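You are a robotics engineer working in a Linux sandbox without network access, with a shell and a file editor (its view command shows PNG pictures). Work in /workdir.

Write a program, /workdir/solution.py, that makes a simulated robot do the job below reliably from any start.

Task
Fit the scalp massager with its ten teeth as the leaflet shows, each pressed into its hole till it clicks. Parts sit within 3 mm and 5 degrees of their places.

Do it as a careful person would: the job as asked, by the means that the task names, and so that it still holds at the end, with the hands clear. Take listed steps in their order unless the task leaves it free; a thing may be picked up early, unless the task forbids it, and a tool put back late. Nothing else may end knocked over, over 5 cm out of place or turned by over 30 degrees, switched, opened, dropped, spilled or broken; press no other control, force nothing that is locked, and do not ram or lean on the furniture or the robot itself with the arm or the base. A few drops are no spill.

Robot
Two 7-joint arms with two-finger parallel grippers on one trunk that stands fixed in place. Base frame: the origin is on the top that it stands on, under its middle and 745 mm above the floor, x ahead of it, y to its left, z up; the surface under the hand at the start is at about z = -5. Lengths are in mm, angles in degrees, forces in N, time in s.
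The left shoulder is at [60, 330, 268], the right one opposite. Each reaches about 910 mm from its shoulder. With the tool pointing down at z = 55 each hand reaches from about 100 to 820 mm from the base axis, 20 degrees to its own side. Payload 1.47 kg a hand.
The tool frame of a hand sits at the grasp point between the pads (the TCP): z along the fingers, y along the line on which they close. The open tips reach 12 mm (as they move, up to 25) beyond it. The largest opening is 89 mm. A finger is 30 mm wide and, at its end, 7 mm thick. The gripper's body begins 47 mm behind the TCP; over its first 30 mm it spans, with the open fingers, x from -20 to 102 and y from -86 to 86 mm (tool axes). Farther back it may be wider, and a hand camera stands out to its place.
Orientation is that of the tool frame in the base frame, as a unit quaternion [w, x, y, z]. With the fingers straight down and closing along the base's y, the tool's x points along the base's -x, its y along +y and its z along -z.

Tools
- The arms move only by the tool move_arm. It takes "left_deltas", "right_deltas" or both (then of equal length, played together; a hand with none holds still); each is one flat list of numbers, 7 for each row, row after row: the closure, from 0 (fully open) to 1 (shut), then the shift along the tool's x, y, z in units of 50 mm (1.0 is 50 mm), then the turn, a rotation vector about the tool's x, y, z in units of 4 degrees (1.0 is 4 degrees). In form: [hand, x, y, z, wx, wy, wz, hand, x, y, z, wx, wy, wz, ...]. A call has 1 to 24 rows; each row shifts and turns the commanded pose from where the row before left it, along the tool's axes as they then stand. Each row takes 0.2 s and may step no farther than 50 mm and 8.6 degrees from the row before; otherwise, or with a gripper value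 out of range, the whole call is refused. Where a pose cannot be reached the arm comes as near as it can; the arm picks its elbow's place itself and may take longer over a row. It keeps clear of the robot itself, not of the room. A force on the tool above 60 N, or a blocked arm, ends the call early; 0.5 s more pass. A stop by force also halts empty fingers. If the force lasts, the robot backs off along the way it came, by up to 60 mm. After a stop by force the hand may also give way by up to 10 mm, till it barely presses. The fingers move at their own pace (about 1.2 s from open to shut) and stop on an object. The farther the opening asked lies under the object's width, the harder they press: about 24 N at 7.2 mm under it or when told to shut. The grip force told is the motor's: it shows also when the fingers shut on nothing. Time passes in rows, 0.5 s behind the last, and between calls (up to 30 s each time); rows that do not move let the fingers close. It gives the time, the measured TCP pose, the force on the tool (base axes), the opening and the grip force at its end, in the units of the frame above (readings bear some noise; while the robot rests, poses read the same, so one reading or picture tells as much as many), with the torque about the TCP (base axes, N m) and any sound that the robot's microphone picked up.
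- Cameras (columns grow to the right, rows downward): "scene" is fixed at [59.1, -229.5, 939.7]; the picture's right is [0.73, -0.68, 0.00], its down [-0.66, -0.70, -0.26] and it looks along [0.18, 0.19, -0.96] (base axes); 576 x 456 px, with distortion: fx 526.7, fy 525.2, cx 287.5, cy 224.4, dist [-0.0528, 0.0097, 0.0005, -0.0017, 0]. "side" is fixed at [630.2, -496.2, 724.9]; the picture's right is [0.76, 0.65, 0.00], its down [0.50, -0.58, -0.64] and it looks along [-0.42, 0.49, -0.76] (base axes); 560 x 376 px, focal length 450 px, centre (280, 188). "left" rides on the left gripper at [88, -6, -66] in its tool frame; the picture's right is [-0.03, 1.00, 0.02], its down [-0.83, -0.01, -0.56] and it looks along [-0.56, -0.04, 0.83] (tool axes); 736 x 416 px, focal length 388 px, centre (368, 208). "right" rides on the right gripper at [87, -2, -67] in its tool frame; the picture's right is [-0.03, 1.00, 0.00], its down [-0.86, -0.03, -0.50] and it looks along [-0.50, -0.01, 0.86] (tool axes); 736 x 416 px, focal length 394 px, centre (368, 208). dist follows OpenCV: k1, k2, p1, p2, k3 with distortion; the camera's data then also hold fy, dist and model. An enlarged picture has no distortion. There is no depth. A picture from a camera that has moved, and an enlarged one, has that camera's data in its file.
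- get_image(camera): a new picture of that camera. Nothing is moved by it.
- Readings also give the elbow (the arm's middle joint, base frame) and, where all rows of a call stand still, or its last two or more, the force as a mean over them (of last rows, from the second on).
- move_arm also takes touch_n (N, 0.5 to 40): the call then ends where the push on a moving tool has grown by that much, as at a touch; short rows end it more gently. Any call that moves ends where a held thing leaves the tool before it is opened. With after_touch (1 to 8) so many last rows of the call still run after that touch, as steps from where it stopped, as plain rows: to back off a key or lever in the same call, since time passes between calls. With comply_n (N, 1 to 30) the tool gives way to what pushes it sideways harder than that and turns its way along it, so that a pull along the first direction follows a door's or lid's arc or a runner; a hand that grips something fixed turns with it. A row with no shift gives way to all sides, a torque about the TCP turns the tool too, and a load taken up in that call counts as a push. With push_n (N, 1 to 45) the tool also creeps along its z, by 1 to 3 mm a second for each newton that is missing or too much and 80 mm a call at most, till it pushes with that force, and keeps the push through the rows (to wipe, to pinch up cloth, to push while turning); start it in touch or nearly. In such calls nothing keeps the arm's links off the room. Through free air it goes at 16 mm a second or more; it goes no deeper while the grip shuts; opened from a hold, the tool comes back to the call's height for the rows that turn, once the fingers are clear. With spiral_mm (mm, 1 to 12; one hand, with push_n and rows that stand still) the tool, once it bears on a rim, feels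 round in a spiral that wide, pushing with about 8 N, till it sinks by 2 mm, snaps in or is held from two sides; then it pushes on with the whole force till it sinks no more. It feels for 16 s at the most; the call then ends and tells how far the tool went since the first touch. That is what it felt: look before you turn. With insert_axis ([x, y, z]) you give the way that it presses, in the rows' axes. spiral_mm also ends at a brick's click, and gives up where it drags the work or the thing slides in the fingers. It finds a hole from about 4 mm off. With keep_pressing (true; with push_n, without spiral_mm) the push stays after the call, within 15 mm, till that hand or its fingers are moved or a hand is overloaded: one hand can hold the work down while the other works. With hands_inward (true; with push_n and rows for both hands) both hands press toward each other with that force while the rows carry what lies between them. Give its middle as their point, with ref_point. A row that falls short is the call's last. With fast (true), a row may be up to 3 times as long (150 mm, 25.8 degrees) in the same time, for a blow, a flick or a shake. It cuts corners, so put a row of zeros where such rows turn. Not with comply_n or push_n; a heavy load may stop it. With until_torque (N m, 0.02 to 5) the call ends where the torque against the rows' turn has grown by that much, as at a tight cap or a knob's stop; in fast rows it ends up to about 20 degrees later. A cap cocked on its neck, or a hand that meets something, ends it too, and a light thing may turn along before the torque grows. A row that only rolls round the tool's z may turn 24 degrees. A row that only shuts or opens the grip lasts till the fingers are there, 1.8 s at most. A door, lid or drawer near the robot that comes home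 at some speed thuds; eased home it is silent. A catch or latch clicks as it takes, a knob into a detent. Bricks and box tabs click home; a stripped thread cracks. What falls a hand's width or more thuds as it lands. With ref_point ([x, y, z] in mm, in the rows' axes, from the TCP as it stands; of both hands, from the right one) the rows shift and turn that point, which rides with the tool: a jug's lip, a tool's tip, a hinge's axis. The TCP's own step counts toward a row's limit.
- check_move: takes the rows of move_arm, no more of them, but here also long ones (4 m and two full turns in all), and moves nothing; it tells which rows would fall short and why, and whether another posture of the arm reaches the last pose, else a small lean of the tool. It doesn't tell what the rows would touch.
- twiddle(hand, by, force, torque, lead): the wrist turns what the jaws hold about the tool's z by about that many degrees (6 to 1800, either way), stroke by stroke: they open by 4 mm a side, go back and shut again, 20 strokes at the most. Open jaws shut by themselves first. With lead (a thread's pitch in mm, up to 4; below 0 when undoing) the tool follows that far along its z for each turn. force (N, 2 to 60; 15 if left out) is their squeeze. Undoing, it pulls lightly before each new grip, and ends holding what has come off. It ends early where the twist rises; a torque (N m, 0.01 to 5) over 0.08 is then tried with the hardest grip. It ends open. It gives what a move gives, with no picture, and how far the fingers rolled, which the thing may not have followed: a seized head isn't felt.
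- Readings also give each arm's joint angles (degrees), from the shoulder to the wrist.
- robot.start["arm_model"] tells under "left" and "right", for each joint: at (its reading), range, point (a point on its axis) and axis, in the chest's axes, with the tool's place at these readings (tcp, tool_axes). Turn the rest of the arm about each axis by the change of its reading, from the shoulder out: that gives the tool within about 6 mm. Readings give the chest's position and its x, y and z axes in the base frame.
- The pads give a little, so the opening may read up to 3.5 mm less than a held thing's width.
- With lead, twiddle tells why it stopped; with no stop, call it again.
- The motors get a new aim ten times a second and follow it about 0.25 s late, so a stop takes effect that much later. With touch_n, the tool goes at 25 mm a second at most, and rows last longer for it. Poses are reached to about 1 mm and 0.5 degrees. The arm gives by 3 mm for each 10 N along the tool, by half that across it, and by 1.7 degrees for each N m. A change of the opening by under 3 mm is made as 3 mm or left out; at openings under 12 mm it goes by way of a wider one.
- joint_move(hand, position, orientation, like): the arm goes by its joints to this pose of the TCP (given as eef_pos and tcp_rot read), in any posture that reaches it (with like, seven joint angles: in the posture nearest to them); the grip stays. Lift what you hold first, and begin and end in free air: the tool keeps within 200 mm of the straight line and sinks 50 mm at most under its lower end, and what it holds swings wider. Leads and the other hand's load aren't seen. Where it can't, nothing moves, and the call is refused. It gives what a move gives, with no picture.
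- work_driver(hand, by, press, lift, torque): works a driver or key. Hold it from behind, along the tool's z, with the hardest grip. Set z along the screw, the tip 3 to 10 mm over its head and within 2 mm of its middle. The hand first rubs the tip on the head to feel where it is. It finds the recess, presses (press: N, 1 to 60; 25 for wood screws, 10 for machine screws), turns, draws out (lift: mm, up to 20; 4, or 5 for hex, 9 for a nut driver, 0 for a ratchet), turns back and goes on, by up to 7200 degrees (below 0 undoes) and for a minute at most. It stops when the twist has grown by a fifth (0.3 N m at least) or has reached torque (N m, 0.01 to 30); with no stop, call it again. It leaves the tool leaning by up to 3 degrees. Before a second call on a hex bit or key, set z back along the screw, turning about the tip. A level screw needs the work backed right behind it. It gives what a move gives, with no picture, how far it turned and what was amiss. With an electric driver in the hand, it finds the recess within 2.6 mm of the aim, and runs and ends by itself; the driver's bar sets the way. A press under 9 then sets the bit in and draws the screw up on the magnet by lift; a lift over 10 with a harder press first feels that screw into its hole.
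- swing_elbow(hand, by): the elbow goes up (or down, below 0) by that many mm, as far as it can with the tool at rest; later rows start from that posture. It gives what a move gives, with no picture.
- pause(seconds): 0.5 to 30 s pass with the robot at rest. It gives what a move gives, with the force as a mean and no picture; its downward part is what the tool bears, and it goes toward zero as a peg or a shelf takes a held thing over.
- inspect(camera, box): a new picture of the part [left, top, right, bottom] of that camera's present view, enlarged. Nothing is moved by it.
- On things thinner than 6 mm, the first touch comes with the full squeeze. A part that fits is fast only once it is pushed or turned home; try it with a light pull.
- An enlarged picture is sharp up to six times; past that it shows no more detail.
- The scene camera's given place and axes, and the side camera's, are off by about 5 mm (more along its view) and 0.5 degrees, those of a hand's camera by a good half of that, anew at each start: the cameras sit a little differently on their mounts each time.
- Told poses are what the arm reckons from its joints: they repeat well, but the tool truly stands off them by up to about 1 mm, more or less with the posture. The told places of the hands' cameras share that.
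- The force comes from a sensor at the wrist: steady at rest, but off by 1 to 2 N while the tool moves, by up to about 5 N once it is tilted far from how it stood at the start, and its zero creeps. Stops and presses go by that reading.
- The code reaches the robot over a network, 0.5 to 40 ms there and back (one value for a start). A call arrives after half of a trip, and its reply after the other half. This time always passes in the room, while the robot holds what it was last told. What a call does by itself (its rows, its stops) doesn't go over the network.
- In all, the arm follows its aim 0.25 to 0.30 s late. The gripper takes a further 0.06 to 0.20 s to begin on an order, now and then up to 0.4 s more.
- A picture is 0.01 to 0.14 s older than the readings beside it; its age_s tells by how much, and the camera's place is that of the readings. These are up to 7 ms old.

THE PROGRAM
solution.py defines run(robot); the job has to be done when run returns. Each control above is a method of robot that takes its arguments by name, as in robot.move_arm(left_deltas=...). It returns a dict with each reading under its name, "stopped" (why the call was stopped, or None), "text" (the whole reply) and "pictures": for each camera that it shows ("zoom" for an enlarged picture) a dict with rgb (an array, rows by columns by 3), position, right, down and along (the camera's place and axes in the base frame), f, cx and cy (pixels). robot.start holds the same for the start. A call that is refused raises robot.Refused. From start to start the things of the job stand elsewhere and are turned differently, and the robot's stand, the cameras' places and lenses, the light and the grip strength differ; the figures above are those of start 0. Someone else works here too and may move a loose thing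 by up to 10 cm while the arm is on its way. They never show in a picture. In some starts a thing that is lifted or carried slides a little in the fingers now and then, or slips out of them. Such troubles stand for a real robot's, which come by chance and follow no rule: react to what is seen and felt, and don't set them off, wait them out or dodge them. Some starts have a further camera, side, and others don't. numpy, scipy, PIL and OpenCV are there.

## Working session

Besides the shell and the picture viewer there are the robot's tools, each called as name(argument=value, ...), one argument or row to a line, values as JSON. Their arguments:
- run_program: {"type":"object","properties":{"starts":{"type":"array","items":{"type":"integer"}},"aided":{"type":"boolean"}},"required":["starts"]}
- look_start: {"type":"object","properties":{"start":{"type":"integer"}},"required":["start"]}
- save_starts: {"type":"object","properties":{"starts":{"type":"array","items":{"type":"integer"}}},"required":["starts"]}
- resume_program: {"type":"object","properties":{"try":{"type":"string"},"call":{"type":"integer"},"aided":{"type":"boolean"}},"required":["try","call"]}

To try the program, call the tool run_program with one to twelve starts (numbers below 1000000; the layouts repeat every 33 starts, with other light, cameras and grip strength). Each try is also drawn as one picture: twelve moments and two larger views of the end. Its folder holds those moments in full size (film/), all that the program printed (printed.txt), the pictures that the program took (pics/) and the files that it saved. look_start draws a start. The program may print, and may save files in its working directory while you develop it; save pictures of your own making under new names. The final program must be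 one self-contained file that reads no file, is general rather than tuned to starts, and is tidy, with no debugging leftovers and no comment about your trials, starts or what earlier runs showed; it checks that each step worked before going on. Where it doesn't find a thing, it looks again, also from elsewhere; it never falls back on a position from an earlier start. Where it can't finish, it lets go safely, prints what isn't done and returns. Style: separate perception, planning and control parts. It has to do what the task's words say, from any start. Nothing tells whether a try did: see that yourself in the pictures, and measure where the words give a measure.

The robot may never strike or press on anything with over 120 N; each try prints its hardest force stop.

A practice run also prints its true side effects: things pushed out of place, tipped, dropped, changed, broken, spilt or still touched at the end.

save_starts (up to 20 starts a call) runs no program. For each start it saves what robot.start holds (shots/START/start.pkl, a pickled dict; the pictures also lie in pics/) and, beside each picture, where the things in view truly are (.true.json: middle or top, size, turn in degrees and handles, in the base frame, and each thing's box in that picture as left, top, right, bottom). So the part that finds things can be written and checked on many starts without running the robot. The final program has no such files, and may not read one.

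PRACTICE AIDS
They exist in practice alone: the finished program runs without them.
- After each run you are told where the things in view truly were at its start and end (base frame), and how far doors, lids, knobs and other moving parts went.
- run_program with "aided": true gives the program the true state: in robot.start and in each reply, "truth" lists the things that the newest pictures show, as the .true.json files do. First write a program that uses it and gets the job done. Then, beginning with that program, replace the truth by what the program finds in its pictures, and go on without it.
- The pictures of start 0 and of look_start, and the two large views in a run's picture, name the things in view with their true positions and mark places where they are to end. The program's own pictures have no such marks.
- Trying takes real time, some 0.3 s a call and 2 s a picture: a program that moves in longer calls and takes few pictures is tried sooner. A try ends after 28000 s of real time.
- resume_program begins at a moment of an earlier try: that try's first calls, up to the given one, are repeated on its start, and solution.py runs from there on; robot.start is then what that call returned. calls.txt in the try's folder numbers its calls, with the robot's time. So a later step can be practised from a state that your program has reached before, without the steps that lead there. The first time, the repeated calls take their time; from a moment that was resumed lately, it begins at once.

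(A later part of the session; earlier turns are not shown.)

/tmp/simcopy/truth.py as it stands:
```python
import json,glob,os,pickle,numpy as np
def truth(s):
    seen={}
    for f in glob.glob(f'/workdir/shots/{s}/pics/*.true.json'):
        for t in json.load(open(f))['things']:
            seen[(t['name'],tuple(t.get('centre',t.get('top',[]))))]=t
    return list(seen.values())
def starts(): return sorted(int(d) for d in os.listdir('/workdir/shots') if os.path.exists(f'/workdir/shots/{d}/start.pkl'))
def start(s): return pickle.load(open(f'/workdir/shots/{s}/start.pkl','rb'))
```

```bash
cd /workdir; sed -n 1,400p src/50_plan.py
```

```text
# ======================================================================
# Planning
#
# A pose is a row (x, y, z, yaw, lean x, lean y): the TCP, the turn about the
# vertical and the lean as a rotation vector. All zero angles mean fingers down
# and the camera toward the robot. Costs are infinite for what cannot be done.
# ======================================================================

FINGERS_DOWN = np.diag([-1.0, 1.0, -1.0])
WRIST_LENGTH = 247.0
HOUSING_OFFSET = 70.0   # the shoulder's and the elbow's housings stand out sideways
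REGRASP_COST = 4.0
LAST_RESORT_COST = 17.0
DRAG_DISTANCE = 32.0
ELBOW_ROOM = 125.0      # a standing tooth nearer than this may hinder taking a lying one
CAMERA_PLACE = np.array([88.0, 0.0, -70.0])
# The arms keep this near to the mat, or else to the right arm's column.
ROOM_LEFT, ROOM_RIGHT, ROOM_BEHIND, ROOM_BEFORE, COLUMN_ROOM = 800.0, 545.0, 350.0, 720.0, 55.0


def pose_axes(poses):
    poses = np.asarray(poses, float)
    return rotation(poses[..., 4:] @ LEVEL) @ rotation(poses[..., 3:4] * UP) @ FINGERS_DOWN


def frame_of(pose):
    return Frame(pose[:3], pose_axes(pose))


def pose_of(frame):
    lean = turn_between(-UP, frame.axis)
    return np.r_[frame.origin, bearing(-rotation(-lean) @ frame.axes[:, 0]), lean[:2]]


def raised(poses, height):
    return poses + np.multiply.outer(height, np.eye(6)[2])


def poses_at(point, tool_point, yaws, lean):
    """Poses that put a point of the tool on a point; the lean turns with the yaw."""
    yaws = np.atleast_1d(yaws).astype(float)
    leans = (rotation(yaws[:, None] * UP) @ np.asarray(lean, float)[..., None])[:, :2, 0]
    poses = np.c_[np.zeros((len(yaws), 3)), yaws, leans]
    poses[:, :3] = point - (pose_axes(poses) @ np.asarray(tool_point, float)[..., None])[..., 0]
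    return poses


def tilted(tilt):
    """Lean about the line on which the fingers close; above 0 lifts the camera."""
    return np.multiply.outer(tilt, [0.0, 1.0, 0.0])


def upright_poses(held, tip, yaws):
    """Poses that stand the held tooth with the tip of its peg on a point."""
    return poses_at(tip, held.frame.origin, yaws, turn_between(FINGERS_DOWN @ held.frame.axis, UP))


def excess(value, free, limit):
    """Cost that is 0 up to the free value and 1 at the limit."""
    return np.maximum((value - free) / (limit - free), 0) ** 2


class Arm:
    """Kinematics of one arm."""

    def __init__(self, hand, model, chest):
        self.side = 1 if hand == "left" else -1
        self.reference = np.array(model["at"], float)
        self.points = np.array(model["point"], float) + chest
        self.axes = unit(model["axis"])
        self.tool = Frame(np.add(model["tcp"], chest), np.array(model["tool_axes"], float).T)
        self.shoulder = self.points[0]

    def forward(self, joints):
        turn = np.tile(np.eye(3), (len(joints), 1, 1))
        shift = np.zeros((len(joints), 3))
        points, axes = [], []
        for point, axis, angle in zip(self.points, self.axes, (joints - self.reference).T):
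            points.append(turn @ point + shift)
            axes.append(turn @ axis)
            turn = turn @ rotation(angle[:, None] * axis)
            shift = points[-1] - turn @ point
        points.append(turn @ self.tool.origin + shift)
        return np.stack(points, 1), np.stack(axes, 1), turn @ self.tool.axes

    def azimuth(self, poses):
        return bearing(poses[..., :3] - WRIST_LENGTH * pose_axes(poses)[..., 2] - self.shoulder)

    def unwound(self, pose, last_joint):
        """The pose with its yaw counted on as far as the last joint is turned."""
        yaw = self.azimuth(pose) + self.side * (last_joint + 180)
        return np.r_[pose[:3], yaw + wrap(pose[3] - yaw), pose[4:]]

    def step_toward(self, joints, origins, goal, willing, damping):
        """Joint steps that take the tool toward goals, and how far off it is before them."""
        points, axes, turn = self.forward(joints)
        twist = Rotation.from_matrix(goal @ np.swapaxes(turn, 1, 2)).as_rotvec()
        error = np.c_[(origins - points[:, 7]) / 300, twist]
        slope = np.concatenate([np.cross(axes, points[:, 7:] - points[:, :7]) / 300, axes], -1)
        pull = slope * np.array(willing)[:, None]
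        step = pull @ np.linalg.solve(np.swapaxes(slope, 1, 2) @ pull + damping * np.eye(6), error[..., None])
        return np.degrees(step[..., 0]), np.linalg.norm(error, axis=1)

    def solve(self, poses):
        """Joint angles with the elbow up for the poses, and whether they reach them."""
        goal, azimuth = pose_axes(poses), self.azimuth(poses)
        joints = np.tile([0.0, -10, 0, 120, 0, 70, 0], (len(poses), 1))
        joints[:, 0] = -self.side * azimuth
        joints[:, 6] = self.side * (poses[:, 3] - azimuth) - 180
        for _ in range(22):
            step, error = self.step_toward(joints, poses[:, :3], goal, [1, 1, 0.02, 1, 1, 1, 1], 1e-3)
            joints += step * (20 / np.maximum(np.abs(step).max(1, keepdims=True), 20))
        joints[:, 6] = wrap(joints[:, 6])
        return joints, error < 0.01

    def track(self, joints, path):
        """The postures that the arm takes by itself along a path: it moves its joints least."""
        postures = [joints[None]]
        for pose, goal in zip(path[1:], pose_axes(path[1:])):
            postures.append(postures[-1] + self.step_toward(postures[-1], pose[:3], goal, [1] * 7, 1e-4)[0])
        return np.vstack(postures)

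    def poses(self, joints):
        points, _, axes = self.forward(joints)
        return np.array([pose_of(Frame(origin, turn)) for origin, turn in zip(points[:, 7], axes)])

    def skeleton(self, joints):
        """Points along the arm: first the shoulder's housing, last the TCP."""
        points = self.forward(joints)[0]
        housing = self.shoulder + HOUSING_OFFSET * heading(-self.side * joints[:, 0] - 90)
        chain = [housing, points[:, 0], points[:, 3], points[:, 5], points[:, 6], points[:, 7]]
        return np.concatenate([np.linspace(a, b, 4, endpoint=False, axis=1)
                               for a, b in zip(chain, chain[1:])] + [points[:, 7:]], 1)

    def balls(self, joints, opening):
        """The arm as spheres (x, y, z, radius) in each posture; the last four are the hand.

        Those of the shoulder are slim, since the robot guards it by itself.
        """
        links = self.skeleton(joints)
        camera = links[:, -1:] + (self.forward(joints)[2] @ CAMERA_PLACE)[:, None]
        centres = np.concatenate([links[:, :18], elbow_housing(links), links[:, 18:], camera], 1)
        radii = [35] * 4 + [42] * 2 + [65] * 10 + [50, 55, 60] + [45 + opening / 2] * 2 + [15 + opening / 2, 40]
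        return np.dstack([centres, np.tile(radii, (len(joints), 1))])


def elbow_housing(links):
    return links[:, 8:9] + links[:, 0:1] - links[:, 4:5]


def ball_gaps(balls, others):
    """Free space from each sphere to the nearest one of the others."""
    flat, others = balls.reshape(-1, 4), others.reshape(-1, 4)
    gaps = (cdist(flat[:, :3], others[:, :3]) - others[:, 3]).min(1) - flat[:, 3]
    return gaps.reshape(balls.shape[:-1])


def hands_gap(arm, other):
    """Least free space between either arm's hand and the other arm (spheres)."""
    return min(ball_gaps(arm[:, -4:], other).min(), ball_gaps(other[:, -4:], arm).min())


def intrusion(arm, sweep):
    """Cost of an arm's postures for standing near, or over, where the other arm moves (spheres)."""
    flatter = np.array([1, 1, 0.6, 1])
    links, housing = ball_gaps(arm[:, 7:] * flatter, sweep * flatter), ball_gaps(arm[:, 0], sweep)
    return 4 * (excess(links.min(1), 220, 10) + excess(housing, 120, 40))


@dataclass
class Option:
    """A pose for a hand, what it costs, and the opening it needs (None: as it is)."""
    cost: float
    hand: str
    pose: np.ndarray
    opening: float = None


@dataclass
class Pick(Option):
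    """A way to take a tooth; upright tells that it can then be stood in a hole."""
    tooth: Tooth = None
    pinch: np.ndarray = None
    upright: bool = True

    @property
    def held(self):
        """The tooth in the tool frame, where the pinch is given too."""
        return Tooth(self.tooth.kind, frame_of(self.pose).relative(self.tooth.frame))


@dataclass
class Nudge(Option):
    """A way to shift a lying tooth with the shut finger tips.

    They touch down at the pose, rise by the lift and then make the stroke.
    """
    tooth: Tooth = None
    lift: float = 0.0
    stroke: np.ndarray = None
    follows: float = 1.0    # the share of the stroke that the tooth travels


@dataclass
class Drag(Pick):
    """A way to draw a rack aside by one of its teeth."""
    stroke: np.ndarray = None


def resemblance(options, model):
    """From 1 for options that are the same as the model to 0 for quite different ones."""
    poses = np.array([option.pose for option in options])
    shift = np.linalg.norm(poses[:, :3] - model.pose[:3], axis=1)
    turn = np.degrees(Rotation.from_matrix(pose_axes(poses) @ pose_axes(model.pose).T).magnitude())
    same_hand = np.array([option.hand == model.hand for option in options])
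    return same_hand * np.exp(-(shift / 60) ** 2) * (0.2 + 0.8 * np.exp(-(turn / 25) ** 2))


class Planner:
    """Chooses poses and routes from the scene and the arms' kinematics."""

    YAWS = np.arange(0.0, 360.0, 15.0)
    MAST = np.array([(0, 0, z, 52) for z in (10, 50)] + [(x, 0, 130, 35) for x in (-70, -20, 30)]
                    + [(-0.1 * z, 0, z, 30) for z in range(170, 700, 40)], float)
    # The robot itself keeps these spheres of a hand off those of an arm's column.
    HAND_GUARDS = np.array([(0, 0, 7, 28), (0, 33, -52, 29), (0, -33, -52, 29), (-22, 0, -100, 45),
                            (0, 0, -170, 50), (84, 0, -79, 28)], float)
    COLUMN_GUARDS = [(-6, 0, 21, 49), (16, 0, 68, 60), (8, 0, 137, 56), (0, 0, 200, 55)]

    def __init__(self, arms, scene):
        self.arms, self.scene = arms, scene
        feet = [plate.origin for plate in scene.plates]
        column = [(0, 0, -10, 67), (-70, 0, 55, 35)] + [(0, 0, z, 52) for z in range(30, 300, 30)]
        self.body = np.vstack([self.MAST] + [np.add(column, [*foot, 0]) for foot in feet])
        self.guards = np.vstack([np.add(self.COLUMN_GUARDS, [*foot, 0]) for foot in feet])

    # ---- what is in the way

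    def obstacles(self):
        """(frame, box, margin) of everything with flat sides."""
        boxes = [(frame, box, 0.0) for frame, box in self.scene.blocks()]
        return boxes + ([(self.scene.leaflet, LEAFLET_BOX, 6.0)] if self.scene.leaflet else [])

    def distance(self, points):
        """From points to the table and the obstacles with flat sides."""
        distance = points[..., 2] - self.scene.table
        for frame, box, margin in self.obstacles():
            distance = np.minimum(distance, box_distance(frame.into(points), box) * frame.scale - margin)
        return distance

    def balls(self, without=None):
        return np.vstack([self.body] + [tooth.balls() for tooth in self.scene.teeth(without)])

    def clearance(self, poses, opening, held=None, without=None):
        """Least free space round the hand; its bulky parts count as less clear."""
        if len(poses) > 400:
            return np.concatenate([self.clearance(part, opening, held, without)
                                   for part in np.array_split(poses, len(poses) // 300 + 1)])
        axes, origins, balls = pose_axes(poses), poses[:, None, :3], self.balls(without)
        centres = (balls[:, :3] - origins) @ axes
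        guards = np.dstack([(self.guards[:, :3] - origins) @ axes, np.tile(self.guards[:, 3], (len(poses), 1))])
        boxes, clear = hand_boxes(opening), 5 * ball_gaps(guards, self.HAND_GUARDS).min(1)
        for group, spacing, margin, share in ((boxes[:4], 6, 0, 1.0), (boxes[4:], 25, 3, 0.6)):
            points = np.vstack([box_edges(box, spacing) for box in group])
            gap = self.distance(points @ np.swapaxes(axes, 1, 2) + origins).min(1)
            for box in group:
                gap = np.minimum(gap, (box_distance(centres, box) - balls[:, 3]).min(1))
            clear = np.minimum(clear, share * (gap - margin))
        for *centre, radius in held.balls()[::2] if held else ():
            gap = np.minimum(self.distance(axes @ centre + poses[:, :3]),
                             (np.linalg.norm(centres - centre, axis=-1) - balls[:, 3]).min(1))
            clear = np.minimum(clear, gap - radius)
        return clear

    def skirting(self, poses):
        """The poses, shifted outward where they would bring the fingers too near a column."""
        poses, (*tip, radius) = np.array(poses), self.HAND_GUARDS[0]
        for *centre, size in self.guards[1::len(self.COLUMN_GUARDS)]:
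            away = poses[..., :3] + pose_axes(poses) @ tip - centre
            needed = np.sqrt(np.maximum((size + radius + 5) ** 2 - away[..., 2:] ** 2, 0))
            lacking = needed - np.linalg.norm(away[..., :2], axis=-1, keepdims=True)
            poses[..., :2] += np.clip(lacking, 0, 30) * unit(away[..., :2])
        return poses

    def overhang(self, hand, links):
        """How far an arm stands out of the space round the work; walls may lie beyond."""
        work = self.scene.work
        x, y, _ = np.moveaxis(work.into(np.concatenate([elbow_housing(links), links[:, 8:]], 1)), -1, 0)
        shoulder = work.into(self.arms[hand].shoulder)
        right = max(ROOM_RIGHT, shoulder[0] + COLUMN_ROOM) - 0.08 * np.abs(y - shoulder[1])
        out = np.max([-x - ROOM_LEFT, x - right, y + 0.08 * np.abs(x) - ROOM_BEHIND, -y - ROOM_BEFORE], 0)
        return np.maximum(out[:, :-1].max(1), out[:, -1] + 50)

    def posture_holds(self, hand, joints, path):
        """For how many poses of a path the arm stays near enough to its planned posture."""
        arm = self.arms[hand]
        postures = arm.track(joints, path)
        links = arm.skeleton(postures)
        planned = arm.skeleton(arm.solve(path)[0])
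        stray = np.linalg.norm(links - planned, axis=-1)
        cramped = ((self.distance(links[:, 8:13]).min(1) < 70)
                   | (postures[:, 3] > 172) | (np.abs(postures[:, 6]) > 166))
        strayed = np.maximum(stray[:, 8], 2.2 * stray[:, 0]) > np.where(cramped, 20, 115)
        strayed |= self.overhang(hand, links) > np.maximum(self.overhang(hand, planned), 0) + 6
        return int(np.argmax(np.append(strayed, True)))

    def passable(self, hand, postures):
        """Whether the arm can go through these postures, clear of the room and its joints' ends."""
        links = self.arms[hand].skeleton(postures)
        bend, twist, overhang = postures[:, 3], np.abs(postures[:, 6]), self.overhang(hand, links)
        return (bend.max() <= max(176, bend[0], bend[-1]) + 1
                and twist.max() <= max(165, twist[0], twist[-1]) + 1
                and np.all(np.abs(np.diff(postures, axis=0))[:, [0, 6]] < [22, 60])
                and overhang.max() <= max(0, overhang[0], overhang[-1]) + 3
                and self.distance(links[:, 8:17]).min() > 55)

    def posture_cost(self, hand, poses):
        """How near the arm comes to its joints' ends, the robot's body and the room."""
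        arm = self.arms[hand]
        joints, reached = arm.solve(poses)
        strain = np.array([
            excess(np.abs(joints[:, 0]), 110, 165), excess(np.abs(joints[:, 1]), 70, 110),
            excess(joints[:, 3], 155, 177), excess(joints[:, 3], 135, 25),
            excess(np.abs(joints[:, 4]), 60, 150), excess(joints[:, 5], 130, 170),
            excess(joints[:, 5], 25, 2), excess(np.abs(joints[:, 6]), 128, 174)])
        skeleton = arm.skeleton(joints)
        links = skeleton[:, 8:17]
        other = np.linalg.norm(links - next(a for a in self.arms.values() if a is not arm).shoulder, axis=-1)
        mast = np.linalg.norm(links[:, :, None] - self.MAST[:, :3], axis=-1) - self.MAST[:, 3]
        crowding = np.array([excess(self.distance(links).min(1), 110, 62),
                             excess(self.overhang(hand, skeleton), -110, 0),
                             excess(mast.min((1, 2)), 120, 65),
                             excess(other.min(1), 380, 150), excess(other.min(1), 190, 162)])
        costs = np.vstack([strain, crowding])
        return np.where(reached & (costs.max(0) <= 1), 1.5 * costs.sum(0), np.inf)

    def approach_cost(self, poses, opening, without=None, least=1.0):
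        """Cost of the crowding that the hand meets on its way straight down to poses."""
        clear = np.where(np.abs(self.skirting(poses) - poses).max(1) < 1, np.inf, 0)
        for height in (0, 8, 20, 45):
            open_ = clear >= least
            if open_.any():
                clear[open_] = np.minimum(clear[open_], self.clearance(
                    self.skirting(raised(poses[open_], height)), opening, without=without))
        return np.where(clear >= least, 2 * excess(clear, 5, 0) + 0.3 * excess(clear, 20, 0), np.inf)

    def with_posture(self, hand, poses, cost):
        cost = np.array(cost, float)
        possible = np.isfinite(cost)
        if possible.any():
            cost[possible] += self.posture_cost(hand, poses[possible])
        return cost

    def options(self, hand, joints, poses, cost, opening=None):
        """The poses that can be reached, with the cost of the posture and the wrist's turn."""
        cost = self.with_posture(hand, poses, cost)
        poses, cost = poses[np.isfinite(cost)], cost[np.isfinite(cost)]
        if len(poses):
            cost += np.abs(self.arms[hand].solve(poses)[0] - joints)[:, [0, 6]].sum(1) / 400
        return [Option(c, hand, pose, opening) for c, pose in zip(cost, poses)]

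    # ---- looking and making way

    def viewpoints(self, hand, joints, mount, point, distance, slant, held=None, unlike=()):
        """Poses that show a point at about that distance and slant, unlike some camera places."""
        yaw, tilt, row, reach = grid(self.YAWS, (-15, 0, 15, 30), (-0.25, -0.05), (1.0, 1.25))
        sight = unit(np.c_[0 * row, row, 1 + 0 * row]) @ mount.axes.T
        poses = poses_at(point, mount.origin + sight * (distance * reach)[:, None], yaw, tilted(tilt))
        back = -(pose_axes(poses) @ sight[..., None])[..., 0]
        cost = ((np.degrees(np.arccos(np.minimum(back[:, 2], 1))) - slant) / 14) ** 2 + 3 * (reach - 1) - row
        for place in unlike:
            cost += 4 * excess(np.linalg.norm(back - unit(place - point), axis=1), 0.65, 0)
        line = point + back[:, None] * np.linspace(40, distance, 8)[:, None]
        gap = np.linalg.norm(line[:, :, None] - self.body[:, :3], axis=-1) - self.body[:, 3]
        cost += excess(gap.min((1, 2)), 70, 0)
        cost[self.clearance(poses, FULL_OPENING, held) < 15] = np.inf
        return self.options(hand, joints, poses, cost)

    def parking(self, hand, joints, sweep):
        """Poses high beside the work, away from where the other arm moves."""
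        arm = self.arms[hand]
        azimuth, radius, wrist, height = grid(arm.side * np.arange(-60, 151, 10), (260, 320, 380, 430, 470),
                                              (-120, -60, 0, 60, 120), (240, 320, 390))
        points = arm.shoulder * [1, 1, 0] + heading(azimuth) * radius[:, None] + np.outer(height, UP)
        poses = poses_at(points, np.zeros(3), azimuth + arm.side * (wrist + 180), np.zeros(3))
        cost = intrusion(arm.balls(arm.solve(poses)[0], FULL_OPENING), sweep)
        cost[self.clearance(poses, FULL_OPENING) < 15] = np.inf
        return self.options(hand, joints, poses, cost)

    def routes(self, hand, start, joints, goal, opening, held):
        """Clear paths (arrays of poses): up, across and down, the shortest first.

        The way across is straight, or bends more or less round the arm's own column.
        """
        arm = self.arms[hand]
        start = arm.unwound(start, joints[6])
        goal = arm.unwound(self.skirting(goal), arm.solve(goal[None])[0][0, 6])
        ends = np.minimum(self.clearance(np.array([start, goal]), opening, held) - 1.5, 6)
        lowest = min(start[2], goal[2])
        ways = sorted(itertools.product((0, 30, 60, 100, 150, 220, 300), (0, 1, 70, -70, 150)),
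```

```bash
cd /workdir; sed -n 400,700p src/50_plan.py
```

```text
        ways = sorted(itertools.product((0, 30, 60, 100, 150, 220, 300), (0, 1, 70, -70, 150)),
                      key=lambda way: way[0] + 1.5 * abs(way[1]))
        for rise, bulge in ways if ends[1] > 0 else ():
            first, last = (raised(end, max(lowest + rise - end[2], 0)) for end in (start, goal))
            across = line_of_poses(first, last, 8, 3, 2 + abs(bulge) // 4)
            if bulge:
                across[:, :2] = arc(arm.shoulder, first, last, bulge, len(across))
            legs = [self.skirting(leg) for leg in (
                line_of_poses(start, first, 10, 3), across, line_of_poses(last, goal, 10, 3))]
            if all(self.clearance(leg, opening, held).min() >= least
                   for leg, least in zip(legs, (ends[0], 16 if held else 11, ends[1]))):
                postures, reached = arm.solve(np.vstack([across[:-1:3], across[-1]]))
                postures[::-1, 6] = np.unwrap(postures[::-1, 6], period=360)
                if reached[1:-1].all() and self.passable(hand, postures):
                    yield np.vstack([start] + [leg[1:] for leg in legs])

    # ---- taking and placing

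    def insertions(self, held, holder, hole):
        """Poses with the held tooth in a hole, as deep as it goes freely, and their cost."""
        poses = upright_poses(held, holder.mouth(hole) - FREE_DEPTH * self.scene.scale * UP,
                              self.YAWS + holder.frame.yaw)
        return poses, self.approach_cost(poses, RELEASE_OPENING, least=0.6)

    def insertion_cost(self, held, holder, hole):
        """The cost of the best insertion for each hand."""
        poses, cost = self.insertions(held, holder, hole)
        return {hand: self.with_posture(hand, poses, cost).min() for hand in self.arms}

    def standing_picks(self, teeth, placing):
        """Ways to take one of the standing teeth, which are all of one kind.

        placing(held) gives the cost of what follows, for each hand.
        """
        picks, tip = [], tip_reach(2 * TOOTH_RADIUS)
        for tilts in ((0,), (-12, 12), (-24, 24), (-35, 35)):
            for tilt, (depth, penalty), offset in itertools.product(
                    tilts, ((14, 0.0), (9.5, 0.8)), (0, -5, 5)):
                pinch = np.array([offset, 0, tip - 3])
                grips = [poses_at(tooth.below_top(depth - 3), pinch, self.YAWS, tilted(tilt))
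                         for tooth in teeth]
                held = Tooth(teeth[0].kind, frame_of(grips[0][0]).relative(teeth[0].frame))
                sequel = placing(held)
                if np.isinf(min(sequel.values())):
                    continue
                crowding = np.concatenate([self.approach_cost(poses, PICK_OPENING, tooth, 2.0)
                                           for poses, tooth in zip(grips, teeth)])
                for hand in self.arms:
                    extra = sequel[hand] + penalty + abs(tilt) / 20 + abs(offset) / 25
                    costs = self.with_posture(hand, np.vstack(grips), crowding + extra)
                    picks += [Pick(cost, hand, pose, PICK_OPENING, teeth[i // len(self.YAWS)], pinch)
                              for i, (cost, pose) in enumerate(zip(costs, np.vstack(grips)))
                              if np.isfinite(cost)]
            if picks and min(pick.cost for pick in picks) < 1.5 + abs(tilts[0]) / 20:
                break
        return picks

    def lying_grips(self, points, yaws, tilts, opening, inset=None):
        """Poses, and their pinches, that grip lying teeth with a finger's corner on the ground.

        The pinch lies inset from the finger's lower side; by default, midway
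        along the line on which the pads meet the tooth.
        """
        lift = TOOTH_RADIUS * self.scene.scale - 0.2
        angle = np.radians(np.maximum(np.abs(tilts), 0.01))
        if inset is None:
            inset = np.minimum(lift / (2 * np.sin(angle)), FINGER_HALF_WIDTH)
        pinches = np.stack([np.copysign(FINGER_HALF_WIDTH - inset, -tilts), 0 * angle,
                            tip_reach(opening) - (lift - inset * np.sin(angle)) / np.cos(angle)], -1)
        return poses_at(points, pinches, yaws, tilted(tilts)), pinches

    def lying_families(self, tooth):
        """(upright, opening, penalties, poses, pinches) of the grips on a lying tooth."""
        along = bearing(tooth.frame.axis)
        for opening, narrow in ((PICK_OPENING, 0.0), (17.0, 0.7)):
            tilt, depth = grid((50, 55, 60, 65), (7.5, 9.5))
            yield (True, opening, narrow + np.abs(tilt - 60) / 15 + (9.5 - depth) / 6,
                   *self.lying_grips(tooth.below_top(depth[:, None]), along + 0 * tilt, tilt, opening))
            turn, skew, tilt, share = grid((0, 180), (0, -7, 7), np.arange(-30, 61, 10),
                                           (0.2, 0.4, 0.55, 0.7))
            yield (False, opening, narrow + np.abs(tilt) / 50 + np.abs(skew) / 14 + 3 * np.abs(share - 0.4),
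                   *self.lying_grips(tooth.below_top(share[:, None] * tooth.length),
                                     along + turn + skew, tilt, opening))
        styles = np.array([(0.01, 15.7, 0.0), (0.01, 10, 0.2), (0.01, 7, 0.5), (10, 5.5, 0.9),
                           (20, 4.7, 1.3), (30, 4.3, 1.7), (40, 4.0, 2.1), (52, 3.9, 3.0), (64, 3.9, 3.5)])
        turn, side, style = grid((-90, 90), (-1, 1), range(len(styles)))
        tilt, inset, penalty = styles[style.astype(int)].T
        opening = tooth.length + 10
        yield (False, opening, 0.8 + penalty,
               *self.lying_grips(tooth.middle, along + turn, side * tilt, opening, inset))

    def leaning_families(self, tooth):
        """The same for a tooth that is propped up on something."""
        for opening, narrow in ((PICK_OPENING, 0.0), (17.0, 0.9)):
            turn, tilt, depth, offset, bite = grid(
                (0, 180), np.arange(-40, 61, 10), np.linspace(7.5, tooth.length - 14, 5), (0, -9, 9), (4, 7))
            pinches = np.c_[offset, 0 * offset, tip_reach(opening) - bite]
            poses = poses_at(tooth.below_top(depth[:, None]), pinches, bearing(tooth.frame.axis) + turn, tilted(tilt))
            cost = narrow + np.abs(tilt) / 60 + np.abs(offset) / 25 + (7 - bite) / 6
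            cost[self.clearance(poses, opening, without=tooth) < 0.5] = np.inf
            endwise = -pose_axes(poses)[..., 2] @ tooth.frame.axis
            for upright, chosen in ((True, (endwise > 0.76) & (depth < 8)), (False, np.abs(endwise) < 0.6)):
                yield upright, opening, cost[chosen], poses[chosen], pinches[chosen]

    def lying_picks(self, tooth, placing, without=None):
        """Ways to take a lying or leaning tooth: to stand it in a hole, or just to move it."""
        picks = []
        families = self.lying_families if tooth.flat else self.leaning_families
        for upright, opening, cost, poses, pinches in families(tooth):
            cost = cost + self.approach_cost(raised(poses, 3), opening, without or tooth)
            family = [Pick(cost[i], None, poses[i], opening, tooth, pinches[i], upright)
                      for i in np.flatnonzero(np.isfinite(cost))]
            sequels = [placing(pick.held) if upright else dict.fromkeys(self.arms, REGRASP_COST)
                       for pick in family]
            for hand in self.arms if family else ():
                strains = self.descent_cost(hand, poses[np.isfinite(cost)])
                picks += [replace(pick, hand=hand, cost=pick.cost + strain + sequel[hand])
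                          for pick, strain, sequel in zip(family, strains, sequels)]
        return [pick for pick in picks if np.isfinite(pick.cost)]

    def descent_cost(self, hand, poses):
        costs = self.posture_cost(hand, np.vstack([poses, raised(poses, 40)]))
        return costs.reshape(2, -1).max(0)

    def leeway(self, tooth, way):
        """How far a lying tooth can go that way before it comes up against something."""
        steps = np.arange(0, 91, 2.0)
        balls, others = tooth.balls(), self.balls(tooth)
        centres = balls[:, :3] + np.multiply.outer(steps, way)[:, None]
        gaps = [np.linalg.norm(centres - other[:3], axis=-1) - other[3] for other in others]
        gaps += [box_distance(frame.into(centres), box) * frame.scale - margin
                 for frame, box, margin in self.obstacles()]
        gaps = (np.array(gaps) - balls[:, 3]).min(2)
        blocked = np.any((gaps < 1.5) & (gaps < gaps[:, :1] - 0.3), 0)
        return steps[np.argmax(blocked) - 1] if blocked.any() else steps[-1]

    def prospect(self, tooth, way, distances):
        """(cost, distance) of the best place that way for taking a lying tooth."""
        places = [(np.inf, 0.0)]
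        for distance in np.unique(np.minimum(distances, self.leeway(tooth, way))):
            if distance >= distances[0] / 2:
                there = Tooth(tooth.kind, Frame(distance * way).carry(tooth.frame))
                picks = self.lying_picks(there, self.any_sequel, tooth)
                places += [(pick.cost + distance / 25, distance) for pick in picks]
                places += [(4 * REGRASP_COST - distance / 25, distance)]
        return min(places)

    def nudges(self, tooth):
        """Ways to roll or shove a tooth that lies hemmed in toward where it can be taken."""
        along, nudges = bearing(tooth.frame.axis), []
        for way in heading(along + np.array([-90, 90])):
            nudges += self.rolls(tooth, way, *self.prospect(tooth, way, (8, 16, 30, 50, 80)))
        for ahead, veer in itertools.product((along, along + 180), (0, -20, 20)):
            way = heading(ahead + veer)
            cost, distance = self.prospect(tooth, way, (20, 40, 65))
            nudges += self.shoves(tooth, ahead, distance * way, cost + abs(veer) / 40)
        return nudges

    def rolls(self, tooth, way, prospect, distance):
        """Strokes with the finger tips' long edge across the tooth, which rolls half as far."""
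        turn, skew, lean, length = grid((0, 180), (0, -22, 22, -40, 40), np.arange(-52, 53, 13),
                                        np.unique(np.minimum((4, 6, 8, 11, 15, 20), distance)))
        trailing = length / np.cos(np.radians(skew)) + 2.5
        edge = np.c_[np.where(turn == 0, 1, -1) * (FINGER_HALF_WIDTH - trailing),
                     -FINGER_THICKNESS * np.sign(lean), np.full(len(lean), tip_reach(0))]
        crown = tooth.below_top(0.4 * tooth.length) + TOOTH_RADIUS * self.scene.scale * UP
        poses = poses_at(crown, edge, bearing(way) + turn + skew, np.outer(lean, [1, 0, 0]))
        cost = prospect + 0.5 + (min(distance, 20) - length) / 6 + np.abs(lean) / 60 + np.abs(skew) / 40
        return self.strokes(Nudge(0, None, None, 0, tooth, lift=-1.2, follows=0.5),
                            poses, np.outer(2 * length, way), cost)

    def shoves(self, tooth, ahead, stroke, prospect):
        """Strokes with a side of the finger tips against the tooth's rear end."""
        turn, offset, forward, sideways = grid((0, 90, 180, 270), (0, -0.6, 0.6), (0, 15, 30),
                                               np.arange(-45, 46, 15))
        front, left = heading(-turn), heading(90 - turn)
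        edge = (front + offset[:, None] * left) * [-FINGER_HALF_WIDTH, FINGER_THICKNESS, 0] + tip_reach(0) * UP
        behind = tooth.middle - (tooth.length / 2 + 3 + forward[:, None] / 6) * heading(ahead)
        behind[:, 2] = self.scene.ground(tooth.middle)
        poses = poses_at(behind, edge, ahead + turn, forward[:, None] * left + sideways[:, None] * front)
        tips = np.vstack([corners(box) for box in hand_boxes(0)[:2]])
        rise = behind[:, 2] - poses[:, 2] - (pose_axes(poses)[:, 2] @ tips.T).min(1)
        cost = prospect + 1 + np.abs(offset) + (forward + np.abs(sideways)) / 50
        return self.strokes(Nudge(0, None, None, 0, tooth, lift=1.2), raised(poses, rise),
                            np.tile(stroke, (len(poses), 1)), np.where(rise < 2.5, cost, np.inf))

    def strokes(self, model, poses, strokes, cost):
        """Those of the nudges that are clear of things and in reach."""
        starts = raised(poses, 3.0 * (model.lift > 0))
        ends = starts + np.c_[strokes, np.zeros_like(strokes)]
        cost = cost + self.approach_cost(starts, 0, model.tooth, 1.2)
        for stage in np.linspace(ends, starts, 5)[:-1]:
            cost[self.clearance(stage, 0, without=model.tooth) < 1.5] = np.inf
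        nudges = []
        for hand in self.arms:
            totals = np.max([self.with_posture(hand, stage, cost) for stage in (raised(starts, 40), starts, ends)], 0)
            nudges += [replace(model, cost=totals[i], hand=hand, pose=poses[i], stroke=strokes[i])
                       for i in np.flatnonzero(np.isfinite(totals))]
        return nudges

    def drags(self, tooth):
        """Ways to draw a rack a little aside so that a tooth beside it can be taken."""
        drags, scene = [], self.scene
        for rack in (rack for rack in scene.racks if np.linalg.norm(rack.frame.origin - tooth.middle) < 120):
            rest = replace(scene, racks=[other for other in scene.racks if other is not rack], table=-np.inf)
            surroundings = Planner(self.arms, rest)
            for slot in rack.filled:
                stroke = DRAG_DISTANCE * unit(rack.mouth(slot) - rack.frame.origin)
                moved = replace(rack, frame=Frame(stroke).carry(rack.frame))
                rim = moved.frame.out(box_edges(rack.boxes[1], 6))
                if min(surroundings.distance(rim).min(),
                       ball_gaps(np.c_[rim, np.zeros(len(rim))], surroundings.balls()).min()) < 3:
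                    continue
                after = Planner(self.arms, replace(scene, racks=rest.racks + [moved]))
                room = ball_gaps(tooth.balls(), np.c_[rim, np.zeros(len(rim))]).min()
                prospect = min([3 * REGRASP_COST] + [pick.cost for pick in after.lying_picks(tooth, self.any_sequel)])
                for pick in self.standing_picks([rack.seated(slot)], self.any_sequel) if room > 15 else ():
                    drags.append(Drag(**{**vars(pick), "cost": pick.cost + prospect + 3 - room / 10}, stroke=stroke))
        return drags

    def clearings(self, tooth):
        """Ways to take away the racked tooth that stands nearest to a lying one."""
        standing = [(np.linalg.norm(other.middle - tooth.middle), other)
                    for rack in self.scene.racks for other in rack.teeth()]
        for distance, other in sorted(standing, key=lambda entry: entry[0]):
            picks = self.standing_picks([other], self.any_sequel) if distance < ELBOW_ROOM else []
            if picks:
                least = min(pick.cost for pick in picks)
                return [replace(pick, cost=pick.cost - least + LAST_RESORT_COST) for pick in picks]
        return []

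    def any_sequel(self, _held):
        return dict.fromkeys(self.arms, 2.5)

    def resting_places(self, hand, joints, held, lean, opening, holder, hole):
        """Poses that lay the held tooth on bare table, where a slanted grip can take it."""
        work, radius = self.scene.massager.frame, TOOTH_RADIUS * self.scene.scale
        spots = work.out(np.column_stack(grid(
            np.arange(-245, 246, 35), (-190, -155, -120, -90, 90, 120, 155), [0])))
        spots[:, 2] = self.scene.table + radius
        balls = self.balls()
        room = (np.linalg.norm(spots[:, None, :2] - balls[:, :2], axis=-1) - balls[:, 3]).min(1)
        for frame, box, margin in self.obstacles():
            room = np.minimum(room, box_distance(frame.into(spots), box) * frame.scale - margin)
        keep = ((room > held.length / 2 + 4) & (spots[:, 0] > self.arms[hand].shoulder[0])
                & (cdist(spots[:, :2], self.guards[:, :2]).min(1) > 120))
        index, yaws = grid(np.flatnonzero(keep), self.YAWS)
        spots, room = spots[index.astype(int)], room[index.astype(int)]
        if len(spots) == 0:
            return []
        poses = poses_at(spots, held.middle, yaws, lean)
        tops = pose_axes(poses) @ held.frame.axis
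        poses = raised(poses, (held.length / 2 - radius) * np.abs(tops[:, 2]))
        cost = (self.approach_cost(raised(poses, 4), opening) + excess(room, 55, 20)
                + excess(np.abs(work.into(spots)[:, 0]), 140, 220))
        tops = heading(bearing(tops))
        again, _ = self.lying_grips(spots + tops * (held.length / 2 - 7.5), bearing(tops),
                                    np.full(len(spots), 60.0), PICK_OPENING)
        lying = self.scene.lying(held.kind, spots[0], bearing(tops[0])).frame
        placing = self.insertion_cost(Tooth(held.kind, frame_of(again[0]).relative(lying)), holder, hole)
        crowding = self.approach_cost(raised(again, 4), PICK_OPENING)
        cost += np.min([self.with_posture(taker, again, crowding + min(placing[taker], 6))
                        for taker in self.arms], 0, initial=4 * REGRASP_COST)
        return self.options(hand, joints, poses, cost)

    def presses(self, hand, joints, tooth):
        """Poses with the shut finger tips on a tooth's top."""
        yaws, tilt = grid(self.YAWS, (0, -7, 7))
        poses = poses_at(tooth.below_top(0), tip_reach(0) * UP, yaws, tilted(tilt))
        return self.options(hand, joints, poses, self.approach_cost(poses, 0, tooth) + np.abs(tilt) / 4, 0)


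def line_of_poses(start, end, spacing, turn, least=1):
    change = end - start
    steps = max(np.linalg.norm(change[:3]) / spacing, np.linalg.norm(change[3:]) / turn, least)
    return np.linspace(start, end, int(math.ceil(steps)) + 1)


def joined(path, sequel):
    """A path and another that begins at its end, with the yaw counted on."""
    turns = round((path[-1, 3] - sequel[0, 3]) / 360)
    return np.vstack([path, sequel[1:] + 360 * turns * np.eye(6)[3]])


def arc(centre, start, end, bulge, count):
    """Level points that swing round a centre from start to end, bulging by that much."""
    a, b = start[:2] - centre[:2], end[:2] - centre[:2]
    share = np.linspace(0, 1, count)
    radius = np.linalg.norm(a) * (1 - share) + np.linalg.norm(b) * share + bulge * np.sin(np.pi * share)
    return centre[:2] + radius[:, None] * heading(bearing(a) + share * (bearing(b) - bearing(a)))[:, :2]
```

```bash
cd /workdir; head -42 runs/033_start254/log.txt | cut -c1-220; ls runs/033_start254 | tr '\n' ' '; cat dev/rl.py; cat dev/off.py | head -60
```

```text
#0 fingers right 0.964 [-0.467 -0.293 -1.5]
#0 fingers left 0.487 [0.176 -0.966 -5.6]
#0 first 0.937 [135.0 20.0 15.0] 1.5
#0 option Option right 0.329 [177.9 36.5 161.6 345.0 7.8 29.0] None  
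#3 fingers right 0.956 [-0.539 -0.276 -1.4]
#3 massager [131.7 12.3 15.0] -102.3 0.994 [0.625 0.673]
#3 option Option right 0.34 [163.5 55.2 99.8 330.0 7.5 13.0] None  
#6 option Option right 1.01 [120.5 35.9 117.5 210.0 0 0] None  
#9 posture right 43.2 6.1 2.4 [0.1 -0.4 -0.2] 1.6
#11 measured [131.1 13.9 18.2] -101.9 0.974 [0.434 0.871 0.421 0.911]
#13 option Option left 1.4 [87.1 -162.1 201.3 240.0 -13.0 7.5] None  
#13 park right 11.3 1.4 [316.1 -284.8 390.0 -230.0]
#16 posture right -7.0 0.437 1.9 [-0.1 0.3 -0.1] 1
#19 posture left 40.9 9.5 0.612 [-0.6 -0.3 -0.8] 1.7
#21 posture left 44.8 12.8 3.5 [-0.3 -0.2 -1] 1.6
#23 fingers left 0.449 [0.197 -5.9 -5.3]
#24 rack [97.0 -187.9 21.6] [[0 short] [1 long] [2 long] [4 medium]] [0.914 0.922 0.678] [1.03 1.5 1.5 1.3 1.5]
#24 option Option left 0.701 [205.5 218.0 202.2 150.0 7.5 13.0] None  
#27 posture left -28.3 4.5 1.3 [-0.5 -0.1 0.2] 1.4
#29 fingers left 0.463 [0.165 -0.994 -5.5]
#30 rack [178.9 191.1 20.6] [[0 medium] [1 long] [3 medium] [4 medium]] [0.501 0.012 0.823] [1.5 1.5 0.318 1.5 1.5]
#30 option Option left 0.479 [121.1 -121.0 225.2 90.0 -30.0 0] None  
#33 fingers left 0.449 [0.124 -6.0 -5.3]
#33 candidate short 0.627 [120.7 -245.1 4.9] 172.5
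#33 candidate short 0.619 [33.5 -211.5 4.9] 142.5
#33 candidate short 0.591 [69.6 -225.1 4.9] 142.5
#33 candidate short 0.581 [84.6 -230.1 4.9] 142.5
#33 candidate short 0.566 [97.0 -235.1 4.9] 142.5
#34 confirm [[122.9 -242.2 4.9] -21.9 0.373 150]
#35 confirm [[34.1 -209.7 4.9] -22.1 0.316 150]
#36 confirm [[70.9 -223.2 4.9] -21.9 0.316 149]
#37 confirm [[83.7 -227.9 4.9] -22.0 0.324 151]
#38 confirm [[97.6 -233.0 4.9] -22.0 0.313 150]
#38 option Option left 0.441 [196.1 173.2 234.8 30.0 -7.5 13.0] None  
#41 posture left -27.3 4.7 1.12 [-0.1 -0.1 -0.5] 1.3
#43 fingers left 0.465 [0.117 -0.954 -5.5]
#43 candidate short 0.978 [117.7 232.0 4.9] 82.5
#43 candidate short 0.602 [249.7 162.3 4.9] 97.5
#43 candidate short 0.6 [246.0 149.9 4.9] 52.5
#43 candidate short 0.585 [254.7 177.3 4.9] 45.0
#43 candidate short 0.503 [115.2 219.6 4.9] 97.5
#44 confirm [[117.7 230.7 5.0] 81.5 0.784 145]
calls.pkl calls.txt film film.png log.txt pics printed.txt solution.py v000_left.png v000_right.png v000_scene.png v000_side.png v003_right.png v006_right.png v011_right.png v012_scene.png v013_side.png v023_left.png v024_left.png v029_left.png v030_left.png v033_left.png v034_left.png v035_left.png v036_left.png v037_left.png v038_left.png v043_left.png v044_left.png v054_right.png v064_left.png v065_left.png v075_right.png v082_right.png v104_left.png from off import *
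class Run:
    def __init__(s,name):
        r,st=name.split('_'); s.d='/workdir/runs/%03d_start%s'%(int(r),st)
        s.calls,s.views=pickle.load(open(s.d+'/calls.pkl','rb'))
    def view(s,n,cam=None):
        (n,cam),=[k for k in s.views if k[0]==n and cam in (None,k[1])]
        m=pickle.loads(s.views[n,cam]); pic=dict(m['pic'],rgb=cv2.imread('%s/v%03d_%s.png'%(s.d,n,cam))[...,::-1].copy())
        v=View(pic); v.camera=Frame(m['origin'],v.camera.axes); v.white=m['white']; v.name=cam
        if m['tool']:
            v.tool=Frame(*m['tool']); v.opening=m['opening']
            v.blocked=v.cover([v.tool.out(corners(b)) for b in hand_boxes(m['opening'])[:4]],2)
        return v
    def tool(s,n,hand):
        while hand+'_eef_pos' not in s.calls[n][2]: n-=1
        r=s.calls[n][2]; w,x,y,z=r[hand+'_tcp_rot']
        return Frame(r[hand+'_eef_pos'],Rotation.from_quat([x,y,z,w]).as_matrix())
    def scene(s,n):
        d=pickle.load(open(s.d+'/scene%d.pkl'%n,'rb')); F=lambda f:f and Frame(*f); H=d['holders']
        sc=Scene(d['table'],d['scale'],F(d['work']),Massager(F(H[0][0]),H[0][1]),d['mat'] and (F(d['mat'][0]),d['mat'][1]),F(d['leaflet']),[Rack(F(f),x) for f,x in H[1:]],[Tooth(k,F(f)) for k,f in d['loose']])
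        st=s.calls[0][2]; sc.plates=[Frame(np.array([60.,y,0])) for y in (330,-330)]
        return sc,Planner({h:Arm(h,st['arm_model'][h],np.array(st['chest position'])) for h in HANDS},sc)
    def truth(s,n,name='tooth'):
        return [t for t in s.calls[n][2].get('truth') or [] if name in t['name'] and 'rack' not in t['name'].replace(name,'',name!='tooth')]
def overlay(v,solids_cols,gamma=0.7):
    im=np.uint8(255*(v.rgb[...,::-1]/255)**gamma).copy()
    for solids,col in solids_cols:
        for so in solids:
            cv2.polylines(im,[cv2.convexHull(np.int32(v.project(so)*16))],True,col,1,cv2.LINE_AA,4)
    return im
from mont import mont
import sys,time; sys.path.insert(0,'/workdir/dev')
from sol import *
import sol
sol.note=lambda *a:None
import builtins; print=builtins.print
from truth import truth,start,starts
np.set_printoptions(precision=1,suppress=True,linewidth=200)
import pickle,os,glob,json
RACK_SLOTS=np.array(list(Rack.holes.values()),float)
def _massager(s,sc):
    f=f'/workdir/dev/cache/m{s}.pkl'
    if not os.path.exists(f):
        os.makedirs('/workdir/dev/cache',exist_ok=True)
        vs=[View(p) for p in start(s)['pictures'].values()]
        for v in vs: v.white=white_balance(v)
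        (score,fr),v=max(((spot_massager(v,sc,(320,0),640,5),v) for v in vs),key=lambda a:a[0][0])
        score,fr=spot_massager(v,sc,fr.origin,160,1.5)
        pickle.dump((fr.origin[:2],fr.yaw),open(f,'wb'))
    return pickle.load(open(f,'rb'))
def scene_of(s,things=None):
    T=things or truth(s); st=start(s)
    chest=np.array(st['chest position'],float)
    arms={h:Arm(h,st['arm_model'][h],chest) for h in HANDS}
    sc=Scene(plates=[Frame(a.shoulder*[1,1,0]) for a in arms.values()])
    teeth=[t for t in T if 'wooden tooth' in t['name']]
    up=[t for t in teeth if t['tilt']<20]
    k=sc.scale=float(np.mean([t['size'][2]/TOOTH_LENGTH[t['name'].split()[0]] for t in up]))
    sc.table=float(np.median([t['foot_top_z'][0] for t in up]))-10*k
    m=[t for t in T if 'massager' in t['name']]
    xy,yaw=(m[0]['centre'][:2],m[0]['yaw']) if m else _massager(s,sc)
    sc.massager=Massager(Frame.flat(*xy,sc.table+20*k,yaw,k))
    sc.work=Frame.flat(*xy,0,yaw)
    sc.mat=(Frame.flat(*xy,sc.table+4*k,yaw),((-125,-56,-5),(125,56,0)))
    for t in T:
        if t['name']=='leaflet':
            q=t['size'][0]/420; c=np.array(t['centre'])-heading(t['yaw']+90)*t['size'][1]/2
            sc.leaflet=Frame.flat(c[0],c[1],sc.table,t['yaw'],q).carry(Frame([0,0,0],rotation([60,0,0])))
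    for sign in (-1,1):
        own=[u for u in up if sign*sc.massager.frame.into(u['centre'])[0]>110]
        P=np.array([u['centre'][:2] for u in own]); best=None
        for perm in itertools.permutations(range(5),len(own)):
            Q=RACK_SLOTS[list(perm),:2]*k; a=(P-P.mean(0))@[1,1j]; b=(Q-Q.mean(0))@[1,1j]
            z=np.sum(a*np.conj(b)); z/=abs(z); e=np.abs(a-z*b).max(); o=P.mean(0)@[1,1j]-z*(Q.mean(0)@[1,1j])
            e+=3*abs(np.cos(np.angle(z)-np.radians(yaw)))+min([1]+[abs(o-complex(*t['centre'][:2]))/30 for t in T if t['name']=='tooth rack'])+abs(sc.massager.frame.into([o.real,o.imag,0])[1])/500
            if best is None or e<best[0]: best=(e,perm,o,z)
        e,perm,o,z=best
        sc.racks.append(Rack(Frame.flat(o.real,o.imag,sc.table+19*k,np.degrees(np.angle(z)),k),{h:u['name'].split()[0] for h,u in zip(perm,own)}))
    sc.work=Frame.flat(*xy,0,bearing(sc.racks[1].frame.origin-sc.racks[0].frame.origin))
    for u in teeth:
        if u['tilt']>60:
            def err(t):
                e=0
                for f in glob.glob(f'/workdir/shots/{s}/pics/*.true.json'):
                    v=View(st['pictures'][f.split('_')[-1].split('.')[0]])
                    for w in json.load(open(f))['things']:
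                        if w.get('centre')==u['centre'] and 'box' in w:
                            px=v.project(np.vstack(t.solids())); b=np.array(w['box'])
                            e+=np.abs(px.max(0)-px.min(0)-(b[2:]-b[:2])).sum()
                return e
            sc.loose.append(min((sc.lying(u['name'].split()[0],np.array(u['centre']),u['yaw']+d) for d in (0,90)),key=err))
```

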